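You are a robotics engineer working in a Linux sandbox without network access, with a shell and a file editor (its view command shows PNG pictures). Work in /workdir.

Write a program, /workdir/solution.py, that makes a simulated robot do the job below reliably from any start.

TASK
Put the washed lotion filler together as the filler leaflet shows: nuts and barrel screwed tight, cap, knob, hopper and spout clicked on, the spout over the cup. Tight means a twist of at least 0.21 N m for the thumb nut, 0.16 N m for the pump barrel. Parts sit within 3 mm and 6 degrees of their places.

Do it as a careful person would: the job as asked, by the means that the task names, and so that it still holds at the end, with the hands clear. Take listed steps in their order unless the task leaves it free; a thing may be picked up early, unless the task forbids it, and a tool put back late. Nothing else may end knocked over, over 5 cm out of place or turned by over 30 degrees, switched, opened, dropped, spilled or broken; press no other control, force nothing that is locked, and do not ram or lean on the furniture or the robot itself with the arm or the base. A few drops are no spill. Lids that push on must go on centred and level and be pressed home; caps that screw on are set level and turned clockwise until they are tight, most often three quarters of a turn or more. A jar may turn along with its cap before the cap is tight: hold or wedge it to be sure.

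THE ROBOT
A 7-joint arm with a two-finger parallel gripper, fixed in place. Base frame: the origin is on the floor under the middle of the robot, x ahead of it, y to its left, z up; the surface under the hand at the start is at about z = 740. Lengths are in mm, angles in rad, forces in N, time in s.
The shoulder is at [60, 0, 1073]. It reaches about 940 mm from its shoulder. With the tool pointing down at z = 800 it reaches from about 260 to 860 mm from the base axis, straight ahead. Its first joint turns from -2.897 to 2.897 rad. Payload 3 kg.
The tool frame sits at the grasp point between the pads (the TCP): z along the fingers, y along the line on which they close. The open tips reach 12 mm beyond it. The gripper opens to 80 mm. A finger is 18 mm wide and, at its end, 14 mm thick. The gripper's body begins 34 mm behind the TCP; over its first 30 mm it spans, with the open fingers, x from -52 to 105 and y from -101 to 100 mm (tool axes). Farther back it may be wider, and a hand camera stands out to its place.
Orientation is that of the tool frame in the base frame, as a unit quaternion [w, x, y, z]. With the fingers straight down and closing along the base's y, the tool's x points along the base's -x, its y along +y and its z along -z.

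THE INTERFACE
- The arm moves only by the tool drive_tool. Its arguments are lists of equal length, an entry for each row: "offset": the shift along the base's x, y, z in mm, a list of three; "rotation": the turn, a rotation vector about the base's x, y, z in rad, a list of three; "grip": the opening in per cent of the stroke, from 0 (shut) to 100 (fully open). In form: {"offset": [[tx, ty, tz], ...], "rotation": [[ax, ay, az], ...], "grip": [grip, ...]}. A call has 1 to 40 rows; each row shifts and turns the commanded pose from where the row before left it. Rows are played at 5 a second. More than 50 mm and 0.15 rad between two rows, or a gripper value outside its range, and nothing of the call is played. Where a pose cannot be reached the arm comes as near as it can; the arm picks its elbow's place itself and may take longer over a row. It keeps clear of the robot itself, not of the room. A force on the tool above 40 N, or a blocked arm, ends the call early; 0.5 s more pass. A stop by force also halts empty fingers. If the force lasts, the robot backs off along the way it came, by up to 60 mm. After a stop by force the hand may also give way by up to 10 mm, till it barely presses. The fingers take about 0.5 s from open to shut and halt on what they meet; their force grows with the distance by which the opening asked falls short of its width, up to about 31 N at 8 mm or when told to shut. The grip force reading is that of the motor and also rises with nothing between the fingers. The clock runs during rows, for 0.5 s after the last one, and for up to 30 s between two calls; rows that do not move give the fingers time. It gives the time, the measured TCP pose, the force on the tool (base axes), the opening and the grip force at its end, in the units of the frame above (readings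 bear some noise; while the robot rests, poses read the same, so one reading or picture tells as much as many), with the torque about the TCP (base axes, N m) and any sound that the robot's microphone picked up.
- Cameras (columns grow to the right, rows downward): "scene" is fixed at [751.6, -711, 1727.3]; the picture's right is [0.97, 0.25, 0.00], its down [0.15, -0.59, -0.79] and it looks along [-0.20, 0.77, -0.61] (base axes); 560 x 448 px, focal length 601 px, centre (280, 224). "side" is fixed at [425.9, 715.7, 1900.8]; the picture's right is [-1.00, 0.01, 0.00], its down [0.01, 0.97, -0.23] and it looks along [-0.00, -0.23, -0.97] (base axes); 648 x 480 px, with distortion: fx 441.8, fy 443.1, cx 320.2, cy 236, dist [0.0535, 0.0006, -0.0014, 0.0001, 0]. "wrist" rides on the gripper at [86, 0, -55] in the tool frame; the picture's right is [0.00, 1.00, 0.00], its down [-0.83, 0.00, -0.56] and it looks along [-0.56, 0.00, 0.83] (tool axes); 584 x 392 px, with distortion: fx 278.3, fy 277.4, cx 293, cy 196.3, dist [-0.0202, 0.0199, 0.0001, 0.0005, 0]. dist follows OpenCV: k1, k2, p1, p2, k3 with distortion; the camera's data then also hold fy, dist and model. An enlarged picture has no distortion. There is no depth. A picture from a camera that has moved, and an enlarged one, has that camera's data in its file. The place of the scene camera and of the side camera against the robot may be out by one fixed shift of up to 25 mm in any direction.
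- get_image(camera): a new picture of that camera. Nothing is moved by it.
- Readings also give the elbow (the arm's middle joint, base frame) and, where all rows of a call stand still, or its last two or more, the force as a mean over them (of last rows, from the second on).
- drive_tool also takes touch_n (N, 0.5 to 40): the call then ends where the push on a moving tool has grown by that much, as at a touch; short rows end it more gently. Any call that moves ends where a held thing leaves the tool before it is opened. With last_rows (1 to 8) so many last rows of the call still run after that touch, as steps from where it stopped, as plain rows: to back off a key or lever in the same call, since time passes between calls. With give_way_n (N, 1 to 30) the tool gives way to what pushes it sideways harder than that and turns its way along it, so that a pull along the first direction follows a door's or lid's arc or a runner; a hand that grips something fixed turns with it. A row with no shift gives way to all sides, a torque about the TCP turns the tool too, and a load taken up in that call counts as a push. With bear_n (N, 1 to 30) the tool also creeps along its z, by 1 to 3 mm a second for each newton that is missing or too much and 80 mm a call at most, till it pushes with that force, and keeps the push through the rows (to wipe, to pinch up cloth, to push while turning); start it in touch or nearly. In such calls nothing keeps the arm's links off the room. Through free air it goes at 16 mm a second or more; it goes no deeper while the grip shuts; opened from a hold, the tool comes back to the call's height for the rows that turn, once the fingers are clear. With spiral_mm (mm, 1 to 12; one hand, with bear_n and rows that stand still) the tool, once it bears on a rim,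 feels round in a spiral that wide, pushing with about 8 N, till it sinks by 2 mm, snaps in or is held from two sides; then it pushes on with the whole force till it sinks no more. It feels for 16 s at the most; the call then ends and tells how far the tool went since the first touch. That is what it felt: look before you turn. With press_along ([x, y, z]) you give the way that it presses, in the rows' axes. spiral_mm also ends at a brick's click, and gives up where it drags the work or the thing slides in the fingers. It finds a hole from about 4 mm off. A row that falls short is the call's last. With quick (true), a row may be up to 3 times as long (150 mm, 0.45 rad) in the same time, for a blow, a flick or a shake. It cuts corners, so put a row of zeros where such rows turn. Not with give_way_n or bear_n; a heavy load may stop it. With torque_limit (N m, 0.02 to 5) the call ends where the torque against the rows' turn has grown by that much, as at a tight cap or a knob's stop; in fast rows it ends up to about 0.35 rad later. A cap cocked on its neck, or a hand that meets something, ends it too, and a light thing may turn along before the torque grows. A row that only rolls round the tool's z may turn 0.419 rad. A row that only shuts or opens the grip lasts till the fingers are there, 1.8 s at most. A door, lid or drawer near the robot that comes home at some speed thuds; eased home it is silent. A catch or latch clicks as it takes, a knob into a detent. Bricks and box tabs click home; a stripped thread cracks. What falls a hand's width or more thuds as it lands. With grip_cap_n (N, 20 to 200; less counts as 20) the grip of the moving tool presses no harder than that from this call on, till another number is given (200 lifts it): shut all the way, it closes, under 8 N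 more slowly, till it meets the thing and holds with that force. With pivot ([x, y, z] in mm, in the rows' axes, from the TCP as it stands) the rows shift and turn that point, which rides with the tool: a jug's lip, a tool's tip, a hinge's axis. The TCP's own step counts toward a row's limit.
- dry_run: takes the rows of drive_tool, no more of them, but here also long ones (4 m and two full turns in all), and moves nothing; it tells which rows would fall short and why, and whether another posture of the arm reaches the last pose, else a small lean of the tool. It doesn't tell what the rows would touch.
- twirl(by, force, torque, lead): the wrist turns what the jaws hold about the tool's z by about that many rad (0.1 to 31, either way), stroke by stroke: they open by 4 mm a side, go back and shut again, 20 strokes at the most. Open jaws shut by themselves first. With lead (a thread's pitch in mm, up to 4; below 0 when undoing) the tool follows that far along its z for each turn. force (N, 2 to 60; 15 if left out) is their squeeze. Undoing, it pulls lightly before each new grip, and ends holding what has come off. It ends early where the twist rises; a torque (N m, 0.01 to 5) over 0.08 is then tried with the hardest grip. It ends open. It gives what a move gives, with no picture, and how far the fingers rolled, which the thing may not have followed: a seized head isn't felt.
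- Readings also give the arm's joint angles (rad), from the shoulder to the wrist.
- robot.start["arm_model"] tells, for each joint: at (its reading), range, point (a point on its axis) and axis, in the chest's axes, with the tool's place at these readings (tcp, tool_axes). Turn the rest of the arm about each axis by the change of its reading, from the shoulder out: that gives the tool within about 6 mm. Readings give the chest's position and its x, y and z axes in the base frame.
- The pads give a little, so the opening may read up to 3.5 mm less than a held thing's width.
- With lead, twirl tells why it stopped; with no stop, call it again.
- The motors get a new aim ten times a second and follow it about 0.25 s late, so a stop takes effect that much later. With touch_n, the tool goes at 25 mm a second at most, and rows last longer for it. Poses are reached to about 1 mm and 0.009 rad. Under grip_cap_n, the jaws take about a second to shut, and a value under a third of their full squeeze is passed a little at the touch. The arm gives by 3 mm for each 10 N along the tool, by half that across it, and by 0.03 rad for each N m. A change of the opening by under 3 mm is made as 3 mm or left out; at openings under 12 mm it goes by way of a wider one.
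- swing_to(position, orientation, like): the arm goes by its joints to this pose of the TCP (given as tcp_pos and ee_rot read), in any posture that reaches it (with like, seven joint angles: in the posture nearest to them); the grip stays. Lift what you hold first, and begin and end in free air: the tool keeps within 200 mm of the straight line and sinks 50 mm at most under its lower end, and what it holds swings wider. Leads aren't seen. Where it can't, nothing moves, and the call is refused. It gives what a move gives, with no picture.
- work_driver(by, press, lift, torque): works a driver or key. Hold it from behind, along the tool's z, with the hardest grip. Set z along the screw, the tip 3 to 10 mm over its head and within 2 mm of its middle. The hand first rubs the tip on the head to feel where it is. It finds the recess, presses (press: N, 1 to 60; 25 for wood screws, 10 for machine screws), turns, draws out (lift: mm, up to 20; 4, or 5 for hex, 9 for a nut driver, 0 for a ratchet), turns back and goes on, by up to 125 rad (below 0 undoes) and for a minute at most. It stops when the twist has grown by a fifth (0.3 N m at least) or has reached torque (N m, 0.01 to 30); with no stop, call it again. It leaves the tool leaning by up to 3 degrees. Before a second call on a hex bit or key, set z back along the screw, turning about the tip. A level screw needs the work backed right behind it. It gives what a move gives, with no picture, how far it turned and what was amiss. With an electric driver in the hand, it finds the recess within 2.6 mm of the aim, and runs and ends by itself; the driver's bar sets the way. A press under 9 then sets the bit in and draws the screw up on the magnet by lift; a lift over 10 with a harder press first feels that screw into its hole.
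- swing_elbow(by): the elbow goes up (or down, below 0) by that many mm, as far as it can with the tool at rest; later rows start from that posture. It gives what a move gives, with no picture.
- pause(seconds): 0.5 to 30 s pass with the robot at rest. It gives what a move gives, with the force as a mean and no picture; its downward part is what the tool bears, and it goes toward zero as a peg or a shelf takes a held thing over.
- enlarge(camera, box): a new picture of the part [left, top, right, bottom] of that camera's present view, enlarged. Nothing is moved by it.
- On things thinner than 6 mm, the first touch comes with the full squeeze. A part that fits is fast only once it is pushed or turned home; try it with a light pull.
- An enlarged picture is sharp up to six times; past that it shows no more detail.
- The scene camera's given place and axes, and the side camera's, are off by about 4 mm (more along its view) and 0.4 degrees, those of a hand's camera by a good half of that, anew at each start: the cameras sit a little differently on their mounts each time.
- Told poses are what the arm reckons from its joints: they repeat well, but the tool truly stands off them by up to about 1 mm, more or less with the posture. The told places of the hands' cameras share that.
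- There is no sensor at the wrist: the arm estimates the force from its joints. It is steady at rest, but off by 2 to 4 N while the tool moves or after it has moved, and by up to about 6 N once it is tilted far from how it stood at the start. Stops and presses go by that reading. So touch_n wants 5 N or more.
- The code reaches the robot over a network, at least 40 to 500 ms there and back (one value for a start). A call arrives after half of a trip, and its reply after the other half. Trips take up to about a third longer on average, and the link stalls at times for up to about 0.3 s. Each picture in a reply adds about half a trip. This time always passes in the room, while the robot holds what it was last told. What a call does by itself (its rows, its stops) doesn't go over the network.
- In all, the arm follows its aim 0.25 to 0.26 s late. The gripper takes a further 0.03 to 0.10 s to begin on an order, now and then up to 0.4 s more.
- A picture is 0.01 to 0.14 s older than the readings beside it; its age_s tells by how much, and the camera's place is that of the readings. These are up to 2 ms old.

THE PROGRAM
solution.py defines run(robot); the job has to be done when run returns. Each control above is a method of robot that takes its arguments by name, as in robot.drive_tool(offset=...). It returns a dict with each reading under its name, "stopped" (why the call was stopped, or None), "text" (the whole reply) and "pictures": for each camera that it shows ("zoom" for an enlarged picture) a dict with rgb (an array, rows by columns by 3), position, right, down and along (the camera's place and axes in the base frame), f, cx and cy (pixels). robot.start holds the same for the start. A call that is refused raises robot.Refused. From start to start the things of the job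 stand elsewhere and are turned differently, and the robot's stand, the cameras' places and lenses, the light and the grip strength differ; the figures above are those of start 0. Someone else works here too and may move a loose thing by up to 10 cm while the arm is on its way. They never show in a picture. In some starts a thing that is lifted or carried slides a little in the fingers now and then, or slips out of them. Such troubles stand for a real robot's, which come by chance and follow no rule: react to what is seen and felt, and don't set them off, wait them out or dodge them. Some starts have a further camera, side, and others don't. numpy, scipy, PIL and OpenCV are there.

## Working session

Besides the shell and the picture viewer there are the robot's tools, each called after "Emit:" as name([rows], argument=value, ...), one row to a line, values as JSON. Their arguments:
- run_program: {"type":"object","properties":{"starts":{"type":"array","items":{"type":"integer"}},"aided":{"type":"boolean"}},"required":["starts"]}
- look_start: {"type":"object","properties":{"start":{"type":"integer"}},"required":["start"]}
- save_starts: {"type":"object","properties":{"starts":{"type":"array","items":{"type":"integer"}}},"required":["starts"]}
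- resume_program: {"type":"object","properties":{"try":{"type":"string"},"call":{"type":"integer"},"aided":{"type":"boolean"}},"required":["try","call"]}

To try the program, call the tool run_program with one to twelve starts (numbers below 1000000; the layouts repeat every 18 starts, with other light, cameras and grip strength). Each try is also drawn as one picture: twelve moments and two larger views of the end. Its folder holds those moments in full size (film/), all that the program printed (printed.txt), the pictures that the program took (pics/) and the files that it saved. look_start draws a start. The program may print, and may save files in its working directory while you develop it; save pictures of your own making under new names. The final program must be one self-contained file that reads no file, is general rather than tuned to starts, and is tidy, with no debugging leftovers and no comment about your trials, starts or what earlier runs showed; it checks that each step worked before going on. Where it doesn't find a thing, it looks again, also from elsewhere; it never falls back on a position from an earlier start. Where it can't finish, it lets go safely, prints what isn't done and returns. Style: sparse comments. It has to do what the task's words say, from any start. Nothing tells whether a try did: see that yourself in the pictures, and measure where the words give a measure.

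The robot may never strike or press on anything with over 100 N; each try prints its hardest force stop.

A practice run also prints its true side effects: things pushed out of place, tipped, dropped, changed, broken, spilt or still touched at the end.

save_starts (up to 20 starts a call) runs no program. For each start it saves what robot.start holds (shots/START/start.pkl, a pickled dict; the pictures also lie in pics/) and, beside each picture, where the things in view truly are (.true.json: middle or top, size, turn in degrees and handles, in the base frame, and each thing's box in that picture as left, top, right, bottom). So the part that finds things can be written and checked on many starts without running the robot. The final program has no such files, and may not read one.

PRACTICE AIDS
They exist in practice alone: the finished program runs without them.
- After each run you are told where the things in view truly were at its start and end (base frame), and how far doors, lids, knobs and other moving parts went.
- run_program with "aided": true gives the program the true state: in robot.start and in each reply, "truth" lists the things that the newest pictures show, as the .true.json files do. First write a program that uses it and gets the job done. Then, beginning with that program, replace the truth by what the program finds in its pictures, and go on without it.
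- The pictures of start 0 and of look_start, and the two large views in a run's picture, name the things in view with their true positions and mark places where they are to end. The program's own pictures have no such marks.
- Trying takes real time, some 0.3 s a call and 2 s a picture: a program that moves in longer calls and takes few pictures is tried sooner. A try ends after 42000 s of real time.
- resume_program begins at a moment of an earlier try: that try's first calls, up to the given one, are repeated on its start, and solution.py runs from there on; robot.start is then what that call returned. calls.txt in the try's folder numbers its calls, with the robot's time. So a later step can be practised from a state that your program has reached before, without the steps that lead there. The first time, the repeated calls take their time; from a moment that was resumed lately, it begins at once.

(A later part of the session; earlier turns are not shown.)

```bash
cd /workdir && cat src/60_plan.py
```

```text
# ---------------------------------------------------------------- room to move

ROOMY = 25.0


class Boxes:
    def __init__(self, rows):
        low, high = (np.array([row[k] for row in rows], float) for k in (0, 1))
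        middle, half = (low + high) / 2, (high - low) / 2
        axes = rot([EY * (row[2] if len(row) > 2 else 0.0) for row in rows]).swapaxes(1, 2)
        signs = np.array(list(itertools.product((-1, 1), repeat=3)))
        self.corners = (middle[:, None] + (signs * half[:, None]) @ axes).reshape(-1, 3)
        self.low, self.high = self.corners.min(axis=0)[:, None] - ROOMY, self.corners.max(axis=0)[:, None] + ROOMY
        self.axes, self.middle, self.half = axes, axes @ middle[..., None], half[..., None]

    def distance(self, points, T=np.eye(4)):
        """The least distance of the points from the boxes laid at the pose T, up to ROOMY."""
        local = T[:3, :3].T @ points.T - (T[:3, 3] @ T[:3, :3])[:, None]
        local = local[:, np.all((local > self.low) & (local < self.high), axis=0)]
        d = np.abs(self.axes @ local - self.middle) - self.half
        return float((np.sqrt((np.maximum(d, 0) ** 2).sum(axis=1)) + np.minimum(d.max(axis=1), 0)).min(initial=ROOMY))


HAND_BOXES = Boxes(HAND)


def least(values, need):
    """The least of the values, or minus infinity as soon as one is less than is needed."""
    lowest = ROOMY
    for value in values:
        if value < need:
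            return -np.inf
        lowest = min(lowest, value)
    return lowest


@functools.lru_cache(None)
def finger_boxes(opening, solid=False):
    """Both fingers at an opening; if solid, with the gap between them filled."""
    rows = [((a[0], 0 if solid else a[1] + opening / 2, a[2]), (b[0], b[1] + opening / 2, b[2])) for a, b in FINGER]
    return Boxes(rows + [((a[0], -b[1], a[2]), (b[0], -a[1], b[2])) for a, b in rows])


# ---------------------------------------------------------------- holds

TOP_LEANS = (0, -0.2, 0.2, -0.33, 0.33, -0.46, 0.46, -0.6, 0.6)
SIDE_LEANS = (0.72, 0.82, 0.95, 1.1, 1.3, 1.57, 1.85, 2.2, 2.4)
# For holds from the top: the width between the pads, and the heights of the grasp point, the best first.
TOP = {"block": (50, 22, 28), "valve": (12, 32.5), "gasket": (50, 9), "cover": (28.2, 24.8), "nut": (29.4, 15, 19.5),
       "barrel": (38, 86, 95), "piston": (10, 128), "cap": (45, 18, 21), "collar": (24, 18), "knob": (32, 21, 25.5),
       "cup": (52, 19, 24.5), "hopper": (58, 102, 110), "lid": (18, 28)}
# The same for holds from the side.
SIDE = {"valve": (12, 21), "nut": (29.4, 11), "barrel": (38, 62, 45, 78, 28), "piston": (10, 40, 70), "cap": (45, 9),
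        "collar": (24, 8), "knob": (32, 17.5), "cup": (52, 11), "hopper": (58, 70, 88, 54), "lid": (18, 22), "spout": (24, 19)}
TUBE = pose(EZ * 62.1, rot(EX * np.pi / 2))
# How much wider than a part the fingers may open beside it, and the merit of that.
PLAY = ((12, 1.0), (7, 0.7), (4.5, 0.4))


class Hold:
    """The tool's pose in a part's frame, the width between the pads there, and the openings to come and go with."""

    def __init__(self, T, width, openings, merit):
        self.T, self.width, self.openings, self.merit = T, width, openings, merit
        self.can_press = np.linalg.norm(T[:2, 3]) < 15


class Grasp:
    """A hold as it is taken at one place: with the part's turn about its axis, and with one opening."""

    def __init__(self, hold, spin, opening):
        self.hold, self.spin, self.opening = hold, spin, opening


def fitting(kind, width, tools, merit):
    """Holds at those of the tool poses that the hand can take without meeting the part itself."""
    found = []
    for T in tools:
        skin = apply(inv(T), SHAPES[kind].skin)
        swept = np.vstack([skin + EZ * back for back in range(0, 61, 12)])
        openings = [(width + play, share) for play, share in PLAY if finger_boxes(width + play).distance(swept) > 1.5]
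        if openings and HAND_BOXES.distance(swept) > 3 and finger_boxes(width).distance(skin) > -1.5:
            found.append(Hold(T, width, openings, merit))
    return found


def top_holds(kind, along=0.0, merit=1.0):
    width, *heights = (50, 13) if kind == "cover" and along else TOP[kind]
    found = []
    for rank, height in enumerate(heights):
        tools = [pose([along, 0, height - 12 + 12 * np.cos(lean) + 9 * abs(np.sin(lean))], fingers_down(spin, lean))
                 for lean in TOP_LEANS for spin in ((0, np.pi) if kind == "cover" else (0,))]
        found += fitting(kind, width, tools, merit * 0.6 ** rank)
    return found


def from_side(height, back, spins, leans):
    """Tool poses at a round bar along z, the camera on either side."""
    return [backed(pose(EZ * height, fingers_down(spin + turn, side * lean)), back)
            for spin in spins for lean in leans for side, turn in ((1, 0), (-1, np.pi))]


@functools.lru_cache(None)
def holds(kind):
    """All the ways to hold a part, but for turns that leave it looking the same; straight from the top first."""
    found = top_holds(kind) if kind in TOP else []
    for along in {"block": (-18, 18), "gasket": (-25, 25, -45, 45, -65, 65)}.get(kind, ()):
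        found += top_holds(kind, along, 0.65 - abs(along) / 200)
    width, *heights = SIDE.get(kind, (0,))
    spins = 0.1 + np.r_[np.arange(12) * np.pi / 6, -0.2, np.pi - 0.2] if kind == "spout" else (0,)
    for rank, height in enumerate(heights):
        for back, share in ((6, 1.0), (8, 0.6)) if width < 35 else ((0, 1.0), (6, 0.7)):
            found += fitting(kind, width, from_side(height, back, spins, SIDE_LEANS), (0.9 - 0.1 * rank) * share)
    for along, merit in ((20, 0.5), (32, 0.5), (50, 0.4)) if kind == "spout" else ():
        above = from_side(along, -3, -np.pi / 2 + np.array([0, -0.3, 0.3]), np.pi / 2 + np.r_[TOP_LEANS, -0.8, 0.8])
        flat = from_side(along, 7, (0, np.pi), np.pi / 2 + np.array([-0.4, -0.1, 0.2]))
        found += fitting(kind, 9, TUBE @ np.array(above), merit) + fitting(kind, 9, TUBE @ np.array(flat), 0.6 * merit)
    return found


def spins_of(kind, T):
    """The turns about its own axis that leave a part looking the same; the first has its y level."""
    count = SYMMETRY[kind]
    first = np.arctan2(T[2, 1], T[2, 0]) if count > 2 else 0.0
    return np.array([pose(R=rot(EZ * (first + 2 * np.pi * k / count))) for k in range(count)])


def ease(tools):
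    """From 1 for fingers straight down to 0 for poses that put the hand into the table."""
    tilt = np.arccos(np.clip(-tools[..., 2, 2], -1, 1))
    lowest = (tools[..., 2, :3] @ HAND_BOXES.corners.T).min(axis=-1) + tools[..., 2, 3]
    return (1 - 0.45 * tilt) * (1 - 0.6 * np.abs(tools[..., 2, 1])) * (tilt < 1.4) * (lowest > TABLE + 6)


class Site:
    """A place where a part is taken or left.

    The part enters it at the height rise and is let go at the height rest: once it touches, or else
    in the air if it is to fall. The pose is in the frame of the target, if there is one. Where the
    part is to be pressed on, it is best held near its axis. If need be, the fingers may brush what
    lies beside a part that is taken.
    """

    def __init__(self, local, target=None, rise=10.0, rest=0.0, fall=False, press=False, brush=False):
        self.local, self.target, self.rise, self.rest = local, target, rise, rest
        self.fall, self.press, self.brush = fall, press, brush

    def at(self, scene, height=0.0):
        return shifted(scene.places[self.target] @ self.local if self.target else self.local, EZ * height)


class Planner:
    """Chooses holds and ways that have room."""

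    def __init__(self, arm, scene):
        self.arm, self.chain, self.scene = arm, arm.chain, scene
        self.shunned = []

    def points(self, skip, near):
        """Points on everything but the named parts, and those of them that the hand can meet at the given places."""
        points = np.vstack([self.scene.cloud(name for name in self.scene.places if name not in skip), self.scene.fence])
        return points, points[np.all((points > near.min(axis=0) - 220) & (points < near.max(axis=0) + 220), axis=1)]

    def hand_room(self, tool, close, known, load=None):
        """The clearance of the hand and its load; it counts threefold from what is known exactly."""
        room = min(HAND_BOXES.distance(close, tool), 3 * HAND_BOXES.distance(known, tool),
                   apply(tool, HAND_BOXES.corners)[:, 2].min() - TRAY)
        if load is not None:
            shape, T = load[0], tool @ load[1]
            inner = apply(inv(T), np.vstack([close, known]))
            inner = inner[np.all(np.abs(inner - shape.middle) < np.ptp(shape.skin, axis=0) / 2 + ROOMY, axis=1)]
            room = min(room, shape.distance(inner).min() if len(inner) else ROOMY, apply(T, shape.skin)[:, 2].min() - TRAY)
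        return room

    def finger_room(self, tool, points, fingers):
        tips = apply(tool, fingers.corners)
        return min(fingers.distance(points, tool), 3 * (tips[:, 2] - self.scene.floor(tips)).min())

    def arm_room(self, joints, points):
        """The clearance of the wrist and forearm in each posture."""
        room = np.full(len(joints), ROOMY)
        for starts, ends, radius in self.chain.links(joints):
            lowest = np.minimum(starts[:, 2], ends[:, 2]) - radius - 4
            room = np.minimum(room, lowest - TRAY - 4)
            tall = points[points[:, 2] > lowest.min(initial=9999) - ROOMY].T
            for k, (a, b) in enumerate(zip(starts, ends) if tall.size else ()):
                d = tall - a[:, None]
                d -= np.outer(b - a, np.clip((b - a) @ d / max((b - a) @ (b - a), 1e-6), 0, 1))
                room[k] = min(room[k], np.sqrt((d * d).sum(axis=0).min()) - radius - 4)
        return room

    def rate(self, tools, openings, skip=(), target=None, rises=(), backs=(), watch=None, load=None, brush=False):
        """The merit of each tool pose with the poses above and behind it that lead there (0 if it won't do), and its opening.

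        Each pose has a list of openings to choose from, with their merits.
        """
        tools = np.array(tools)
        merit, opened = ease(tools) * (self.chain.stretch(tools) < 720), np.zeros(len(tools))
        points, close = self.points((*skip, target), tools[:, :3, 3])
        known, ways, rooms = self.scene.cloud([target]), {}, {}
        around = np.vstack([close, known])
        around = around[np.all((around > tools[:, :3, 3].min(axis=0) - 150) & (around < tools[:, :3, 3].max(axis=0) + 150), axis=1)]
        for k in np.flatnonzero(merit):
            way = [tools[k]] + [shifted(tools[k], EZ * d) for d in rises] + [backed(tools[k], d) for d in backs]
            rooms[k] = least((self.hand_room(tool, close, known, load) for tool in way), 3)
            best = 0.0
            for opening, share in openings[k] if rooms[k] > 0 else ():
                if share > best:
                    room = least((self.finger_room(tool, around, finger_boxes(round(opening))) for tool in way), -2 if brush else 0.8)
                    share *= np.interp(room, (-2.1, -2, 0.7, 0.8, 4), (0, 0.03, 0.12, 0.36, 1))
                    best, opened[k] = max((best, opened[k]), (share, opening))
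            merit[k] *= best
            if best:
                ways[k] = np.array(way)
        if not ways:
            return merit, opened
        joints, reach = self.chain.solve(np.concatenate(list(ways.values())))
        for (k, way), q, slack in zip(ways.items(), np.split(joints, len(ways)), reach.reshape(len(ways), -1).min(axis=1)):
            room = min(rooms[k], self.arm_room(q, np.vstack([points, known])).min()) if slack > 0 else 0
            merit[k] *= (room >= 3) * min(room / 15, 1) * min(0.3 + 2 * slack, 1) * (1 - 0.02 * abs(q[0, 6]))
            if watch is not None and merit[k]:
                merit[k] *= 0.3 + 0.7 * self.scene.visible(watch, (way[-1] @ self.arm.mount)[:3, 3], skip)
            for bad in self.shunned:
                between = inv(bad) @ way
                if np.linalg.norm(between[:, :3, 3], axis=1).min() < 15 and np.linalg.norm(rotvec(between[0, :3, :3])) < 0.35:
                    merit[k] *= 0.4
        return merit, opened

    def merits(self, tools, opening, *args, **options):
        return self.rate(tools, [[(opening, 1.0)]] * len(tools), *args, **options)[0]

    def grade(self, name, site, options):
        """The merit and the best grasp for each of the holds at a site."""
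        T = site.at(self.scene, site.rest)
        spins = spins_of(kind_of(name), T)
        merit, opened = (a.reshape(len(options), -1) for a in self.rate(
            np.concatenate([T @ spins @ hold.T for hold in options]), [hold.openings for hold in options for _ in spins],
            [name], site.target, (site.rise - site.rest + 20,), (25, 50, 75), apply(T, shape_of(name).edges[::5, :3]),
            brush=site.brush))
        merit[[site.press and not hold.can_press for hold in options]] *= 0.3
        return merit.max(axis=1), [Grasp(hold, spins[k], row[k]) for hold, k, row in zip(options, merit.argmax(axis=1), opened)]

    def stopovers(self, name, seat):
        """Sites where a part can be left for a new hold."""
        kind, sites = kind_of(name), []
        for pattern in () if kind in STRIPS else patterns(kind, True) + patterns(kind, False)[:1]:
            up = pattern.rest[2, 2]
            if abs(up) < 0.9 or (up > 0 and kind != "spout"):
                radius = np.linalg.norm(apply(pattern.rest, SHAPES[kind].skin)[:, :2], axis=1).max()
                sites += [Site(pose(spot, rot(EZ * k * np.pi / 6)) @ pattern.rest)
                          for spot in self.scene.free_spots(name, radius) for k in range(1 if up > 0.9 else 12)]
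        if kind == "spout" and seat:
            sites += [Site(turned(seat.local, EZ * k * np.pi / 6), seat.target, seat.rise, seat.rest + 2, fall=True)
                      for k in range(-1, 8)]
        return sites

    def next_move(self, name, seat):
        """The next move of a part towards its seat, or without a seat to any free place, and the merit of the whole way.

        The cheapest chain of sites is taken with hopeful merits, which are checked until all on it are true ones.
        """
        kind, options = kind_of(name), holds(kind_of(name))
        sites = [Site(self.scene.places[name], rise=15.0, brush=True)] + [seat] * bool(seat) + self.stopovers(name, seat)
        to_go = np.array([0.0 if site is seat else np.inf if seat or not k else 3 - 3 * site.local[2, 2] for k, site in enumerate(sites)])
        tools, worth = np.array([hold.T for hold in options]), np.array([hold.merit for hold in options])
        places = [site.at(self.scene, site.rest) for site in sites]
        merit = np.array([ease(T @ spins_of(kind, T)[:, None] @ tools).max(axis=0) for T in places])
        merit[1:] *= 0.75
        links, grasps = np.array([(worth * row * merit).max(axis=1) for row in merit]), {}
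        while True:
            cost = 4 + 1 / np.maximum(links, 1e-9)
            totals = [to_go]
            for _ in range(4):
                totals.append(np.minimum((cost + totals[-1]).min(axis=1), totals[-1]))
            if totals[-1][0] > 250:
                log('plan', name, 'merit 0.00 seat None')  #dev
                return 0.0, None
            chain = [0]
            for total in totals[-2::-1]:
                if len(chain) == 1 or to_go[chain[-1]] == np.inf:
                    chain.append(int(np.argmin(cost[chain[-1]] + total)))
            legs = [(a, b, np.argsort(-worth * merit[a] * merit[b], kind="stable")) for a, b in zip(chain, chain[1:])]
            unsure = [(site, order) for a, b, order in legs for site in (a, b) if (site, order[0]) not in grasps]
            if not unsure:
                break
            site, order = min(unsure, key=lambda pair: pair[0])
            batch = [k for k in order[:12] if (site, k) not in grasps][:4 if SYMMETRY[kind] > 2 else 12]
            merit[site, batch], found = self.grade(name, sites[site], [options[k] for k in batch])
            grasps.update(zip(((site, k) for k in batch), found))
            links[site] = links[:, site] = (worth * merit[site] * merit).max(axis=1)
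        goal, k = chain[1], legs[0][2][0]
        log('plan', name, f'merit {1 / (totals[-1][0] - 4):.2f}', 'seat' if sites[goal] is seat else f'via {sites[goal].target} ' + show(places[goal]), (options[k].T[:3, 3], round(float(np.arccos(-options[k].T[2, 2])), 2), [float(grasps[s, k].opening - options[k].width) for s in (0, goal)], [round(float(links[a, b]), 2) for a, b, _ in legs]))  #dev
        return 1 / (totals[-1][0] - 4), (grasps[0, k], sites[goal], grasps[goal, k])

    def obstacles(self, name, site, movable):
        """The fewest of the movable parts that keep the hand from a good hold on a part at a site."""
        T, options = site.at(self.scene, site.rest), holds(kind_of(name))
        spins = spins_of(kind_of(name), T)
        tools = np.concatenate([T @ spins @ hold.T for hold in options])
        chosen = np.argsort(-ease(tools) * np.repeat([hold.merit for hold in options], len(spins)))[:120]
        openings = [options[k // len(spins)].openings for k in chosen]
        near = [other for other in movable if other != name and np.linalg.norm(self.scene.places[other][:2, 3] - T[:2, 3]) < 260]
        free, *singly = (self.rate(tools[chosen], openings, {name, *near} - {kept}, site.target, backs=(25, 50, 75))[0]
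                         for kept in [None] + near)
        blocks = np.reshape(singly, (len(near), len(chosen))) < 0.45 * free
        return list(itertools.compress(near, blocks[:, np.argmax(free * 0.3 ** blocks.sum(axis=0))]))

    def route(self, goal, opening, load):
        """The lowest way to the goal that has room, in three legs: up, across and down."""
        chain, start, fingers = self.chain, self.arm.tool, finger_boxes(round(opening), True)
        first, last = chain.angles(start, self.arm.joints), chain.angles(goal, chain.solve(goal[None])[0][0])
        a, b = start[:3, 3], goal[:3, 3]
        span = np.linalg.norm((b - a)[:2])
        t = np.linspace(0, 1, int(max(span / 15, np.abs(last - first).max() / 0.1)) + 3)[:, None]
        bulge = np.abs(np.sin(np.pi * t)) ** 0.6
        line = (a + t * (b - a)) * [1, 1, 0]
        radius = np.linalg.norm(line, axis=1, keepdims=True)
        stretch = max(700, chain.stretch(start), chain.stretch(goal))
        points, _ = self.points((), line)

        def clear(way, need):
            rooms = (min(self.hand_room(tool, points, points[:0], load), self.finger_room(tool, points, fingers)) for tool in way)
            return least(rooms, need) > 0

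        lowest = max(min(a[2], b[2]), TABLE + 165 if load is None and span > 60 else 0)
        for height in np.arange(lowest, max(lowest + 1, 1200), 20):
            tops = np.maximum([a[2], b[2]], height)
            up, down = (np.array([shifted(T, EZ * d) for d in np.linspace(0, top - T[2, 3], int((top - T[2, 3]) / 20 + 1.95))])
                        for T, top in zip((start, goal), tops))
            up, down = chain.draw_in(up, stretch), chain.draw_in(down, stretch)
            aside = [tool for leg in (up, down) for tool in leg if np.linalg.norm(tool[:2, 3] - leg[0, :2, 3]) > 3]
            for upright, pull in ((0, 0), (0, 40), (1, 0), (1, 50), (1, 120)) if clear(aside, 3) else ():
                way = np.tile(np.eye(4), (len(t), 1, 1))
                way[:, :3, 3] = unit(line) * np.maximum(radius - pull * bulge, min(radius[0], radius[-1], 430))
                way[:, 2, 3] = np.linspace(*tops, len(t))
                angles = first + t * (last - first)
                azimuth = chain.azimuth(way)[:, None]
                angles[:, :1] += azimuth - azimuth[0] - t * (azimuth[-1] - azimuth[0])
                angles[:, 1:] *= 1 - upright * bulge
                way[:, :3, :3] = Rotation.from_euler("ZYX", angles).as_matrix() @ FLIP
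                joints, reach = chain.solve(chain.draw_in(way, stretch))
                if reach[1:].min() > -0.06 and np.abs(np.diff(joints, axis=0)).max() < 0.45:
                    if clear(way, 17) and self.arm_room(joints, points).min() > 17:
                        return up[1:], way[1:], down[-2::-1]
                    break
        raise Failed("there is no way with room")
```

```bash
cd /workdir && cat src/50_scene.py src/20_parts.py; cat dev/job.py dev/build.py dev/brief.py
```

```text
# ---------------------------------------------------------------- what is where

def kind_of(name):
    return name.split()[0]


def shape_of(name):
    return SHAPES[kind_of(name)]


def facing(views, point):
    """The three views that have the point nearest to their middle."""
    return sorted(views, key=lambda view: np.linalg.norm(view.project(point) - view.size / 2))[:3]


def knurl_down(T, view):
    """The pose of a lying barrel, turned end for end if its grey knurl is not at the bottom."""
    front = bearing(apply(inv(T), view.camera[:3, 3]))
    side = np.array([19 * heading(front + a) for a in np.linspace(-0.7, 0.7, 7)])[:, None]
    ends = [sample(view.light, view.project(apply(T, side + EZ * np.linspace(h, h + 9, 7)[:, None]))) for h in (3, 83)]
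    bottom, top = (np.median(end[..., 2] / end[..., 0]) for end in ends)
    return T @ pose(EZ * 95, FLIP) if top > bottom else T


class Scene:
    """Where the parts are, which of them are built in, and where those that are missed were last."""

    def __init__(self):
        self.places, self.built, self.last = {}, [], {}
        self.fence = np.zeros((0, 3))

    def others(self, *skip):
        return [(shape_of(name), T) for name, T in self.places.items() if name not in skip]

    def cloud(self, names):
        return np.vstack([np.zeros((0, 3))] + [apply(self.places[n], shape_of(n).skin) for n in names if n in self.places])

    @property
    def stack(self):
        return [name for name in STRIPS if name in self.built]

    def floor(self, points):
        """The height of the table, tray, base plate or stack under each point."""
        height = np.full(np.shape(points)[:-1], TABLE)
        tops = [("tray 1", (145, 160), TRAY), ("tray 2", (145, 160), TRAY), ("base", (125, 75), TABLE + PLATE)]
        for name, half, top in tops + [(name, (115, 25), TABLE + STRIPS[name][1]) for name in self.stack[-1:]]:
            if name in self.places:
                height = np.where(np.all(np.abs(apply(inv(self.places[name]), points)[..., :2]) < half, axis=-1), top, height)
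        return height

    def move_base(self, T):
        change = T @ inv(self.places["base"])
        self.places.update({name: change @ self.places[name] for name in ["base"] + self.built})

    def follow_base(self, views):
        """Move the base and what is built on it if the views show that it was pushed; tells how well it fits."""
        old, whole = self.places["base"], Shape().add(SHAPES["base"], np.zeros(3))
        for name in self.stack:
            whole.add(SHAPES[name], np.array([0, ROW_Y, STRIPS[name][0]]))
        others, views = self.others("base", *self.stack, *FIXTURES), facing(views, old[:3, 3])
        score = judge(whole, old, views, others).score
        fit = max((fit_shape(whole, old, views, (5, 5, 0.3, 0, 0, 0.03), others, (*wide, 3, 1.5, 0.8, 0.5))
                   for wide in ((), (9, 5))), key=lambda fit: fit.score)
        log('  base', f'{score:.2f} -> {fit.score:.2f}', (inv(old) @ fit.T)[:3, 3], f'{np.degrees(bearing((inv(old) @ fit.T)[:3, 0])):.2f}')  #dev
        if fit.score > max(score + 0.06, 0.6):
            self.move_base(fit.T)
        return max(score, fit.score)

    def locate(self, name, T, views, sag=0.3):
        """Fit a loose part: as resting on what is under it, unless it fits better propped up."""
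        kind, shape = kind_of(name), shape_of(name)
        middle = apply(T, shape.balance)
        others = [(s, at) for s, at in self.others(name, "rails") if np.linalg.norm(at[:2, 3] - middle[:2]) < 300]
        views = [view for view in facing(views, middle) if view.inside(view.project(middle), -100)]
        reach = (5, 3, 1.5, 0.8, 0.5)
        if kind == "barrel" and abs(T[2, 2]) < 0.5 and views:
            T = knurl_down(T, views[0])
        if kind in ("base", "tray"):
            return fit_shape(shape, shifted(T, EZ * (TABLE - T[2, 3])), views, (5, 5, 0.3, 0, 0, 0.05), others, reach)
        if apply(T, shape.skin)[:, 2].min() > TABLE + PLATE + 8:
            return fit_shape(shape, T, views, (1.5, 1.5, 1.5, 0.05, 0.05, 0.1), others, reach, centre=T[:3, 3])
        floors = [self.floor(middle)] + [TRAY + 8] * (kind in ("gasket", "cover"))
        fits = [fit_shape(shape, shape.rested(T, floor), views, (5, 5, sag, 0, 0, 0.05), others, reach) for floor in floors]
        best = max(fits, key=lambda fit: fit.score)
        starts = [T] + [turned(best.T, heading(a) * 0.3, middle) for a in np.arange(4) * np.pi / 2
                        if 0.35 < best.score < 0.8 and kind not in STRIPS]
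        free = max((fit_shape(shape, at, views, (5, 5, 3, 0.15, 0.15, 0.05), others, reach) for at in starts),
                   key=lambda fit: fit.score)
        skin = apply(free.T, shape.skin)
        return free if free.score > best.score + 0.04 and (skin[:, 2] - self.floor(skin)).min() > -3.5 else best

    def overlaps(self, name, T):
        """Whether a part at T would share its room with one that is already known."""
        shape = shape_of(name)
        if kind_of(name) == "tray":
            return self.floor(T[:3, 3]) > TABLE
        for other, at in self.places.items():
            if other not in FIXTURES and np.linalg.norm(at[:2, 3] - T[:2, 3]) < 250:
                for a, b, between in ((shape, shape_of(other), inv(at) @ T), (shape_of(other), shape, inv(T) @ at)):
                    if np.mean(b.distance(apply(between, a.middle + 0.75 * (a.skin[::3] - a.middle))) < 0) > 0.2:
                        return True
        return False

    def search(self, name, pictures, usual):
        """The score and pose of the best match for a part among the known ones."""
        kind, shape, best = kind_of(name), shape_of(name), (0.0, None)
        levels = [TRAY + 4 * (kind in STRIPS)] + [TABLE + STRIPS[top][1] for top in self.stack[-1:]]
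        for pattern, level in itertools.product(patterns(kind, usual), [TABLE] if kind in ("base", "tray") else levels):
            peaks = []
            for T, tinted, promise in itertools.islice(pattern.peaks(pictures, level), 12):
                lift = (self.floor(apply(T, shape.balance)) - level) * (level > TABLE)
                if abs(lift) < 12 and not self.overlaps(name, shifted(T, EZ * lift)):
                    peaks.append((shifted(T, EZ * max(lift, 0)), tinted, promise))
            for T, tinted, promise in peaks[:3]:
                if promise < 0.6 * best[0]:
                    break
                fit = self.locate(name, T, [picture.view for picture in pictures])
                away = np.linalg.norm((T - self.last.get(name, T))[:2, 3])
                score = fit.score * min(tinted + 0.15, 1) * min(0.5 + fit.seen, 1) * np.interp(away, (200, 600), (1, 0.72))
                log('     try', name, show(fit.T), f'{fit.score:.2f} {tinted:.2f} {fit.seen:.2f}') if VERBOSE else 0  #dev
                if score > best[0] and not self.overlaps(name, fit.T):
                    best = (score, fit.T)
        return best

    def find(self, names, views):
        """Search the views for the named parts; tells which of them are not to be seen."""
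        pictures, doubtful = [Features(view) for view in views], []
        self.last.update({name: self.places.pop(name) for name in names if name in self.places})
        for name in names:
            score, T = self.search(name, pictures, usual=True)
            if score > 0.7:
                self.places[name] = T
            else:
                doubtful.append(name)
        for name in doubtful:
            (score, T), (fallen, other) = (self.search(name, pictures, usual) for usual in (True, False))
            if max(score, fallen - 0.06) > 0.5:
                self.places[name] = T if score > fallen - 0.06 else other
            log('  doubtful', name, f'{score:.2f} {fallen:.2f}', show(self.places[name]) if name in self.places else None)  #dev
        return [name for name in names if name not in self.places]

    def furnish(self):
        """Add what is fixed to the trays, and a fence before the things that stand behind them."""
        trays = [self.places[name] for name in FIXTURES[:2]]
        strips = self.cloud(STRIPS).mean(axis=0)
        trays.sort(key=lambda T: np.linalg.norm(T[:3, 3] - strips))
        middle, along = (trays[0][:3, 3] + trays[1][:3, 3]) / 2, unit((trays[1][:3, 3] - trays[0][:3, 3]) * [1, 1, 0])
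        out = np.cross(EZ, along) * np.sign(np.cross(EZ, along) @ middle)
        self.places["rails"] = trays[0]
        self.places["rack"] = turned(trays[1], EZ * np.pi * (trays[1][:3, 1] @ out < 0))
        boards = [(s, 270 + 0.3 * h, h) for s in range(-700, 701, 20) for h in range(0, 340, 20)]
        basket = itertools.product(range(0, 221, 20), range(180, 281, 20), (30, 50, 70))
        cloth = itertools.product(range(-180, 0, 20), range(220, 281, 20), (20, 40))
        self.fence = middle + np.array([*boards, *basket, *cloth]) @ [along, out, EZ]

    def visible(self, points, eye, skip):
        """The share of the points that an eye sees past the other parts."""
        hidden = np.zeros(len(points), bool)
        for shape, T in self.others(*skip, *FIXTURES):
            if np.linalg.norm(T[:2, 3] - points[0, :2]) < 260:
                hidden |= shape.hides(apply(inv(T), points), apply(inv(T), eye))
        return 1 - hidden.mean()

    def free_spots(self, name, radius):
        """Up to three places on the trays, within easy reach, where a part can be put down."""
        spots = np.array([apply(self.places[tray], [x, y, 5]) for tray in FIXTURES[:2]
                          for x in range(-105, 106, 15) for y in range(-120, 121, 15)])
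        points = self.cloud(other for other in self.places if other != name)
        clear, open_air = (cKDTree(p[:, :2]).query(spots[:, :2])[0] for p in (points, points[points[:, 2] > TRAY + 35]))
        merit = 3 * np.minimum(clear, radius + 15) + 0.5 * np.minimum(open_air, 220)
        merit -= 0.5 * np.maximum(np.abs(np.linalg.norm(spots[:, :2], axis=1) - 580) - 70, 0)
        chosen = []
        for k in np.argsort(-merit):
            if len(chosen) < 3 and clear[k] > radius + 3 and all(np.linalg.norm(spots[k] - spot) > 90 for spot in chosen):
                chosen.append(spots[k])
        return chosen
# ---------------------------------------------------------------- the parts (mm; origin under the middle, z up)

STUD_X, PORT_X, ROW_Y = 100.0, 55.0, 40.0
RING = np.array([55.0, -35.0])
PLATE = 11.0


def base_shape():
    s = Shape("white").box([-125, -75, 0], [125, 75, 9.4])
    s.outline([(-124.4, -74.4, 9.7), (124.4, -74.4, 9.7), (124.4, 74.4, 9.7), (-124.4, 74.4, 9.7)], 0.4)
    s.outline([(-100, -60, 11.1), (0, -60, 11.1), (0, -30, 11.1), (-100, -30, 11.1)])
    for x in (-STUD_X, STUD_X):
        s.lathe([(4, 10, 0), (4, 73.5, 0.3), (2.75, 75, 0.6)], (x, ROW_Y))
    return s.ring(np.array([*RING, 14.0]), 27.5, weight=0.2).ring(np.array([*RING, 14.0]), 30, weight=0.2)


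def strip_shape(tint, height, holes):
    s = Shape(tint).box([-115, -25, 0], [115, 25, height], weight=1.0)
    for x, r in holes:
        for side in {x, -x}:
            s.ring(np.array([side, 0, height]), r)
    return s


def cover_shape():
    s = strip_shape("white", 10.4, [(STUD_X, 4.6)])
    for tint, x, r, top in (("green", -PORT_X, 12, 22.5), ("grey", 0, 14.1, 22.5), ("gold", PORT_X, 8, 26.5)):
        s.paint(tint).lathe([(r, 10.4, 0.5), (r, top - 1.2, 0.3), (r - 1, top, 0.3), (3.7, top, 1)], (x, 0))
    return s


def barrel_shape():
    s = Shape().lathe([(18.7, 0, 1), (18.7, 16, 0)])
    s.bore = 16.3
    s.paint("cream").lathe([(19, 16, 1), (19, 94.3, 0.7), (15.7, 95, 0.3), (14.4, 93.8, 0.5)])
    for z in range(28, 79, 10):
        s.ring(EZ * z, 19.05, weight=0.4)
    return s.ring(np.zeros(3), 15.2, weight=0.5)


def spout_shape():
    s = Shape("brass").lathe([(12, 0, 1), (12, 30.1, 1), (4.8, 34.6, 0.3)], limbs=1.5)
    s.balance, s.turns = np.array([0, -14, 25.0]), (0.0, -0.05, 0.05, -0.11, 0.11)
    s.ring(np.zeros(3), 8.6, weight=0.4).paint("grey")
    quarter = np.linspace(0, np.pi / 2, 4)
    path = [(0, 0, 34.6)] + [(0, 12.5 * (np.cos(t) - 1), 49.6 + 12.5 * np.sin(t)) for t in quarter]
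    path += [(0, -62.5 - 12.5 * np.sin(t), 49.6 + 12.5 * np.cos(t)) for t in quarter] + [(0, -75, 36)]
    for a, b in zip(path, path[1:]):
        s.cone(a, b, 4.5, 4.5, -1.5)
    return s.ring(np.array([0, -75, 36.0]), 4.5)


def tray_shape():
    s = Shape().box([-142, -157, -2], [142, 157, 3])
    s.skin = s.skin[:0]
    for side in (1, -1):
        T = pose(R=np.diag([side, side, 1.0]))
        s.box([142, -160, 8.5], [145, 160, 9], T).box([-145, 157, 8.5], [145, 160, 9], T)
        for x, y in ((144.6, 159.5), (141.7, 156.6)):
            s.line((side * x, -148, 9.3), (side * x, 148, 9.3)).line((-133, side * y, 9.3), (133, side * y, 9.3))
    return s


def rack_shape():
    """The pegs and the piston's socket on one of the trays."""
    s = Shape()
    for at, r, top in (((92, 114), 7.5, 19), ((-92, 110), 11, 18), ((0, 10), 17, 13)):
        s.lathe([(r, 5, 0), (r, top, 1)], at)
    return s


def lathe(tint, *profile):
    return Shape(tint).lathe(profile)


SHAPES = {
    "base": base_shape(),
    "block": strip_shape("white", 28, [(STUD_X, 4.7), (PORT_X, 12), (0, 6.9)]),
    "valve": lathe("blue", (10.3, 0, 0), (11.3, 2, 0.6), (11.3, 7, 1), (6, 9, 1), (6, 28, 0.6), (5.1, 29, 0.6)),
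    "gasket": strip_shape("red", 4.1, [(STUD_X, 4.6), (PORT_X, 7.9), (0, 7.9)]),
    "cover": cover_shape(),
    "nut": lathe("black", (10, 0, 0), (10, 5, 0), (14.7, 5.3, 0.3), (14.7, 16, 0.3), (14.25, 17, 0.8), (4.4, 17, 1.5)),
    "barrel": barrel_shape(),
    "piston": lathe("grey", (14, 0, 0.3), (14, 18.7, 1), (5, 18.7, 0.3), (5, 133.8, 0.5), (3.8, 135, 1)),
    "cap": lathe("black", (22.5, 0, 1), (22.5, 17, 0.6), (21.6, 18, 0.6), (5.75, 18, 1.5)),
    "collar": lathe("gold", (12, 0, 1), (12, 16.1, 1), (6.35, 16.1, 1)),
    "knob": lathe("red", (10, 0, 0.2), (10, 11.4, 0), (16, 11.4, 1), (16, 23.4, 1), (13.25, 27, 1)),
    "cup": lathe("grey", (25.5, 0, 1), (25.9, 22, 1), (23.8, 22, 1)),
    "spout": spout_shape(),
    "hopper": lathe("green", (16, 0, 1), (16, 16, 0)).paint("grey").lathe([(16, 16, 1), (29, 42, 0), (29, 110, 0.4), (27.8, 110, 1.6)]),
    "lid": lathe("green", (27, 0, 0), (27, 7, 0), (29.5, 7, 0.5), (29.5, 10.3, 1), (9, 14, 0.6), (9, 29, 0.6), (8, 30, 0.6)),
    "tray": tray_shape(),
    "rack": rack_shape(),
    "rails": Shape().box([-88, -82, 5], [-76, 82, 13]).box([76, -82, 5], [88, 82, 13]),
}
# The parts that go over both studs, with the heights of their undersides and tops in the stack.
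STRIPS = {"block": (PLATE, 39), "gasket": (39, 43.1), "cover": (43.1, 53.5)}
FIXTURES = ("tray 1", "tray 2", "rack", "rails")
# How many turns about its axis leave a part looking the same; the round ones are tried in 24.
SYMMETRY = {**dict.fromkeys(SHAPES, 24), "base": 1, "cover": 1, "spout": 1, "block": 2, "gasket": 2, "tray": 2}

# The hand in tool axes: low corner, high corner, pitch about the box's middle.
HAND = [((-21, -102, -52), (21, 102, -35), 0), ((-25, -103, -70), (25, 103, -52), 0),
        ((-29, -103, -88), (29, 103, -70), 0), ((-32, -103, -127), (32, 103, -88), 0),
        ((-44, -44, -165), (44, 44, -102), 0), ((-32, -105, -150), (32, 105, -100), 0),
        ((-53, -17, -89), (-25, 17, -46), 0), ((81, -13, -79), (107, 13, -53), -0.6),
        ((27, -6, -87), (93, 6, -75), -0.44)]
FINGER = [((-9, 0, -7), (9, 14.5, 12)), ((-10.5, 7, -13), (10.5, 19, -5)),
          ((-10.5, 10, -22), (10.5, 25, -13)), ((-10.5, 1, -40), (10.5, 27, -22))]


@functools.lru_cache(None)
def finger_shape(opening):
    s = Shape()
    for side in (1, -1):
        for low, high in FINGER:
            s.box(low, high, pose([0, side * opening / 2, 0], np.diag([side, side, 1.0])))
    return s


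def pad_shape(opening):
    """The edges of the finger pads that the wrist camera sees."""
    s = Shape()
    for side in (1, -1):
        for a, b in (((8.5, 9.4, -5.8), (8.5, 9.4, 7.7)), ((8.5, 3, 8.7), (8.5, 12, 8.7)),
                     ((-8.5, 3, -6.8), (-8.5, 7, -6.8)), ((7.5, 8.05, -6.8), (-7.5, 8.05, -6.8))):
            s.line(*(np.array([x, side * (opening / 2 + y), z + 1.3]) for x, y, z in (a, b)), step=0.7)
    return s

_init,_ready,_carry=Job.__init__,Job.get_ready,Job.carry_out
def ready(self):
    if STATE: restore(self,TAP.r)
    else: _ready(self)
def carry(self,step):
    names=[s.name for s in STEPS]
    if STATE and names.index(step.name)<names.index(STATE['step']): return
    mark(self,step.name)
    if step.name==STOP: raise Failed('dev stop')
    _carry(self,step)
Job.get_ready,Job.carry_out=ready,carry
_run=run
def run(robot):
    global TAP
    TAP=Tap(robot)
    try: _run(TAP)
    except Exception: log(traceback.format_exc()); raise
    finally: dump(); say('end',TAP.n,'calls',round(TAP.clock),'s, cpu',round(time.process_time()))
"""python3 dev/build.py final | devfile [run=FOLDER step=NAME once=1 stop=NAME]"""
import sys,glob,pickle,base64,zlib,os,re
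os.chdir('/workdir')
opt=dict(a.split('=',1) for a in sys.argv[2:])
src=[open(f).read() for f in sorted(glob.glob('src/*.py'))]
text='\n\n'.join(s.rstrip('\n')+'\n' for s in src)
if sys.argv[1]=='final':
    text=''.join(l for l in text.splitlines(True) if not l.rstrip().endswith('#dev'))
else:
    state=None
    if 'run' in opt:
        state=pickle.load(open(f'runs/{opt["run"]}/marks.pkl','rb'))[opt['step']]
        print('resume try',opt['run'],'call',pickle.loads(zlib.decompress(state))['call'])
    text+='\n\nSTATE=%r\n'%(base64.b64encode(state) if state else None)
    text+=open('dev/harness.py').read()+f'\nONCE={int(opt.get("once",0))}; STOP={opt.get("stop")!r}\n'+open(f'dev/{sys.argv[1]}.py').read()
open('solution.py','w').write(text)
compile(text,'solution.py','exec'); print(len(text.splitlines()),'lines')
import sys,re,glob,os
num=lambda s:[float(x) for x in re.findall(r'-?\d+\.?\d*(?:e-?\d+)?',s)]
for pat in sys.argv[1:]:
  for d in sorted(glob.glob(f'/workdir/runs/{pat}*'),key=lambda d:int(d.split('start')[1])):
    st=int(d.split('start')[1]); print('#####',os.path.basename(d),'layout',st%18); step=''; sinks=0; snaps=[]; last=''
    for l in open(d+'/log.txt'):
        l=re.sub(r' +',' ',l.rstrip()).replace('[ ','['); m=re.match(r'\[(\d+) (\d+)s\] ?(.*)',l)
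        if not m: print('    ',l[:150]); continue
        n,t=m[1],m[3].strip(); out=None
        if t.startswith('== mark'): step=' '.join(t.split()[2:-2]); continue
        if t.startswith('!!') or t.startswith('SHORT') or t.startswith('doubtful'): out=t
        elif t.startswith('survey') and 'stray 19 missing []' not in t: out=t
        elif t.startswith('calibrated') and num(t)[-1]<0.8: out=t
        elif t.startswith('plan'):
            if ' seat ' not in t or float(t.split('merit ')[1][:4])<0.2: out=re.sub(r'array|\(|\)|z\[.*?\]','',t)
        elif t.startswith('>'):
            if 'passed its limit' in t: out='FORCE '+re.search(r'limit at \d+ N',t)[0]+' '+t[2:40]
            elif 'heard' in t and 'heard: snap' not in t: out='HEARD '+t.split('heard:')[1][:60]
            elif 'stopped' in t and not re.search('twist at the wrist rose|sank and bears|as much as was asked',t): out=t[2:14]+t[t.index('stopped'):]
        elif t.startswith('sink'):
            if num(t)[0]>=1.6 or num(t)[0]<-2.2: out=t
        elif t.startswith('pressed'):
            v=num(t); snaps.append(f'{step}:{v[3]:.0f}'+('' if 'snap' in t else '(no)'))
        elif t.startswith('in hand'):
            v=num(t.split('[',1)[1])
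            if max(map(abs,v[:3]))>1.8 or max(map(abs,v[3:6]))>4 or v[6]<0.7: out=t
        elif t.startswith('sight'):
            v=num(t.split('moved')[1])
            if max(map(abs,v[:3]))>4 or v[3]<0.68: out=t
        elif t.startswith('target'):
            v=num(t.split('moved')[1])
            if max(map(abs,v[:3]))>3 or v[4]<0.65: out=t
        elif t.startswith('confirm'):
            v=num(t.split('[',1)[1])
            if max(map(abs,v[:3]))>2 or abs(v[5])>1.5 or v[6]<0.65: out=t
        elif t.startswith('gripped'):
            v=num(t.split('off')[1])
            if max(map(abs,v[:3]))>2.7: out=t
        elif t.startswith('twirl'): last=t
        if t.startswith('confirm') and last: snaps.append(f'{step}:{num(last)[0]:.0f}rad'); last=''
        if out: print(f' {n} {step}:',out[:int(os.environ.get('W',170))])
    print('   ',' '.join(snaps),'|',open(d+'/printed.txt').read().strip().split('\n')[-1][:80])
```

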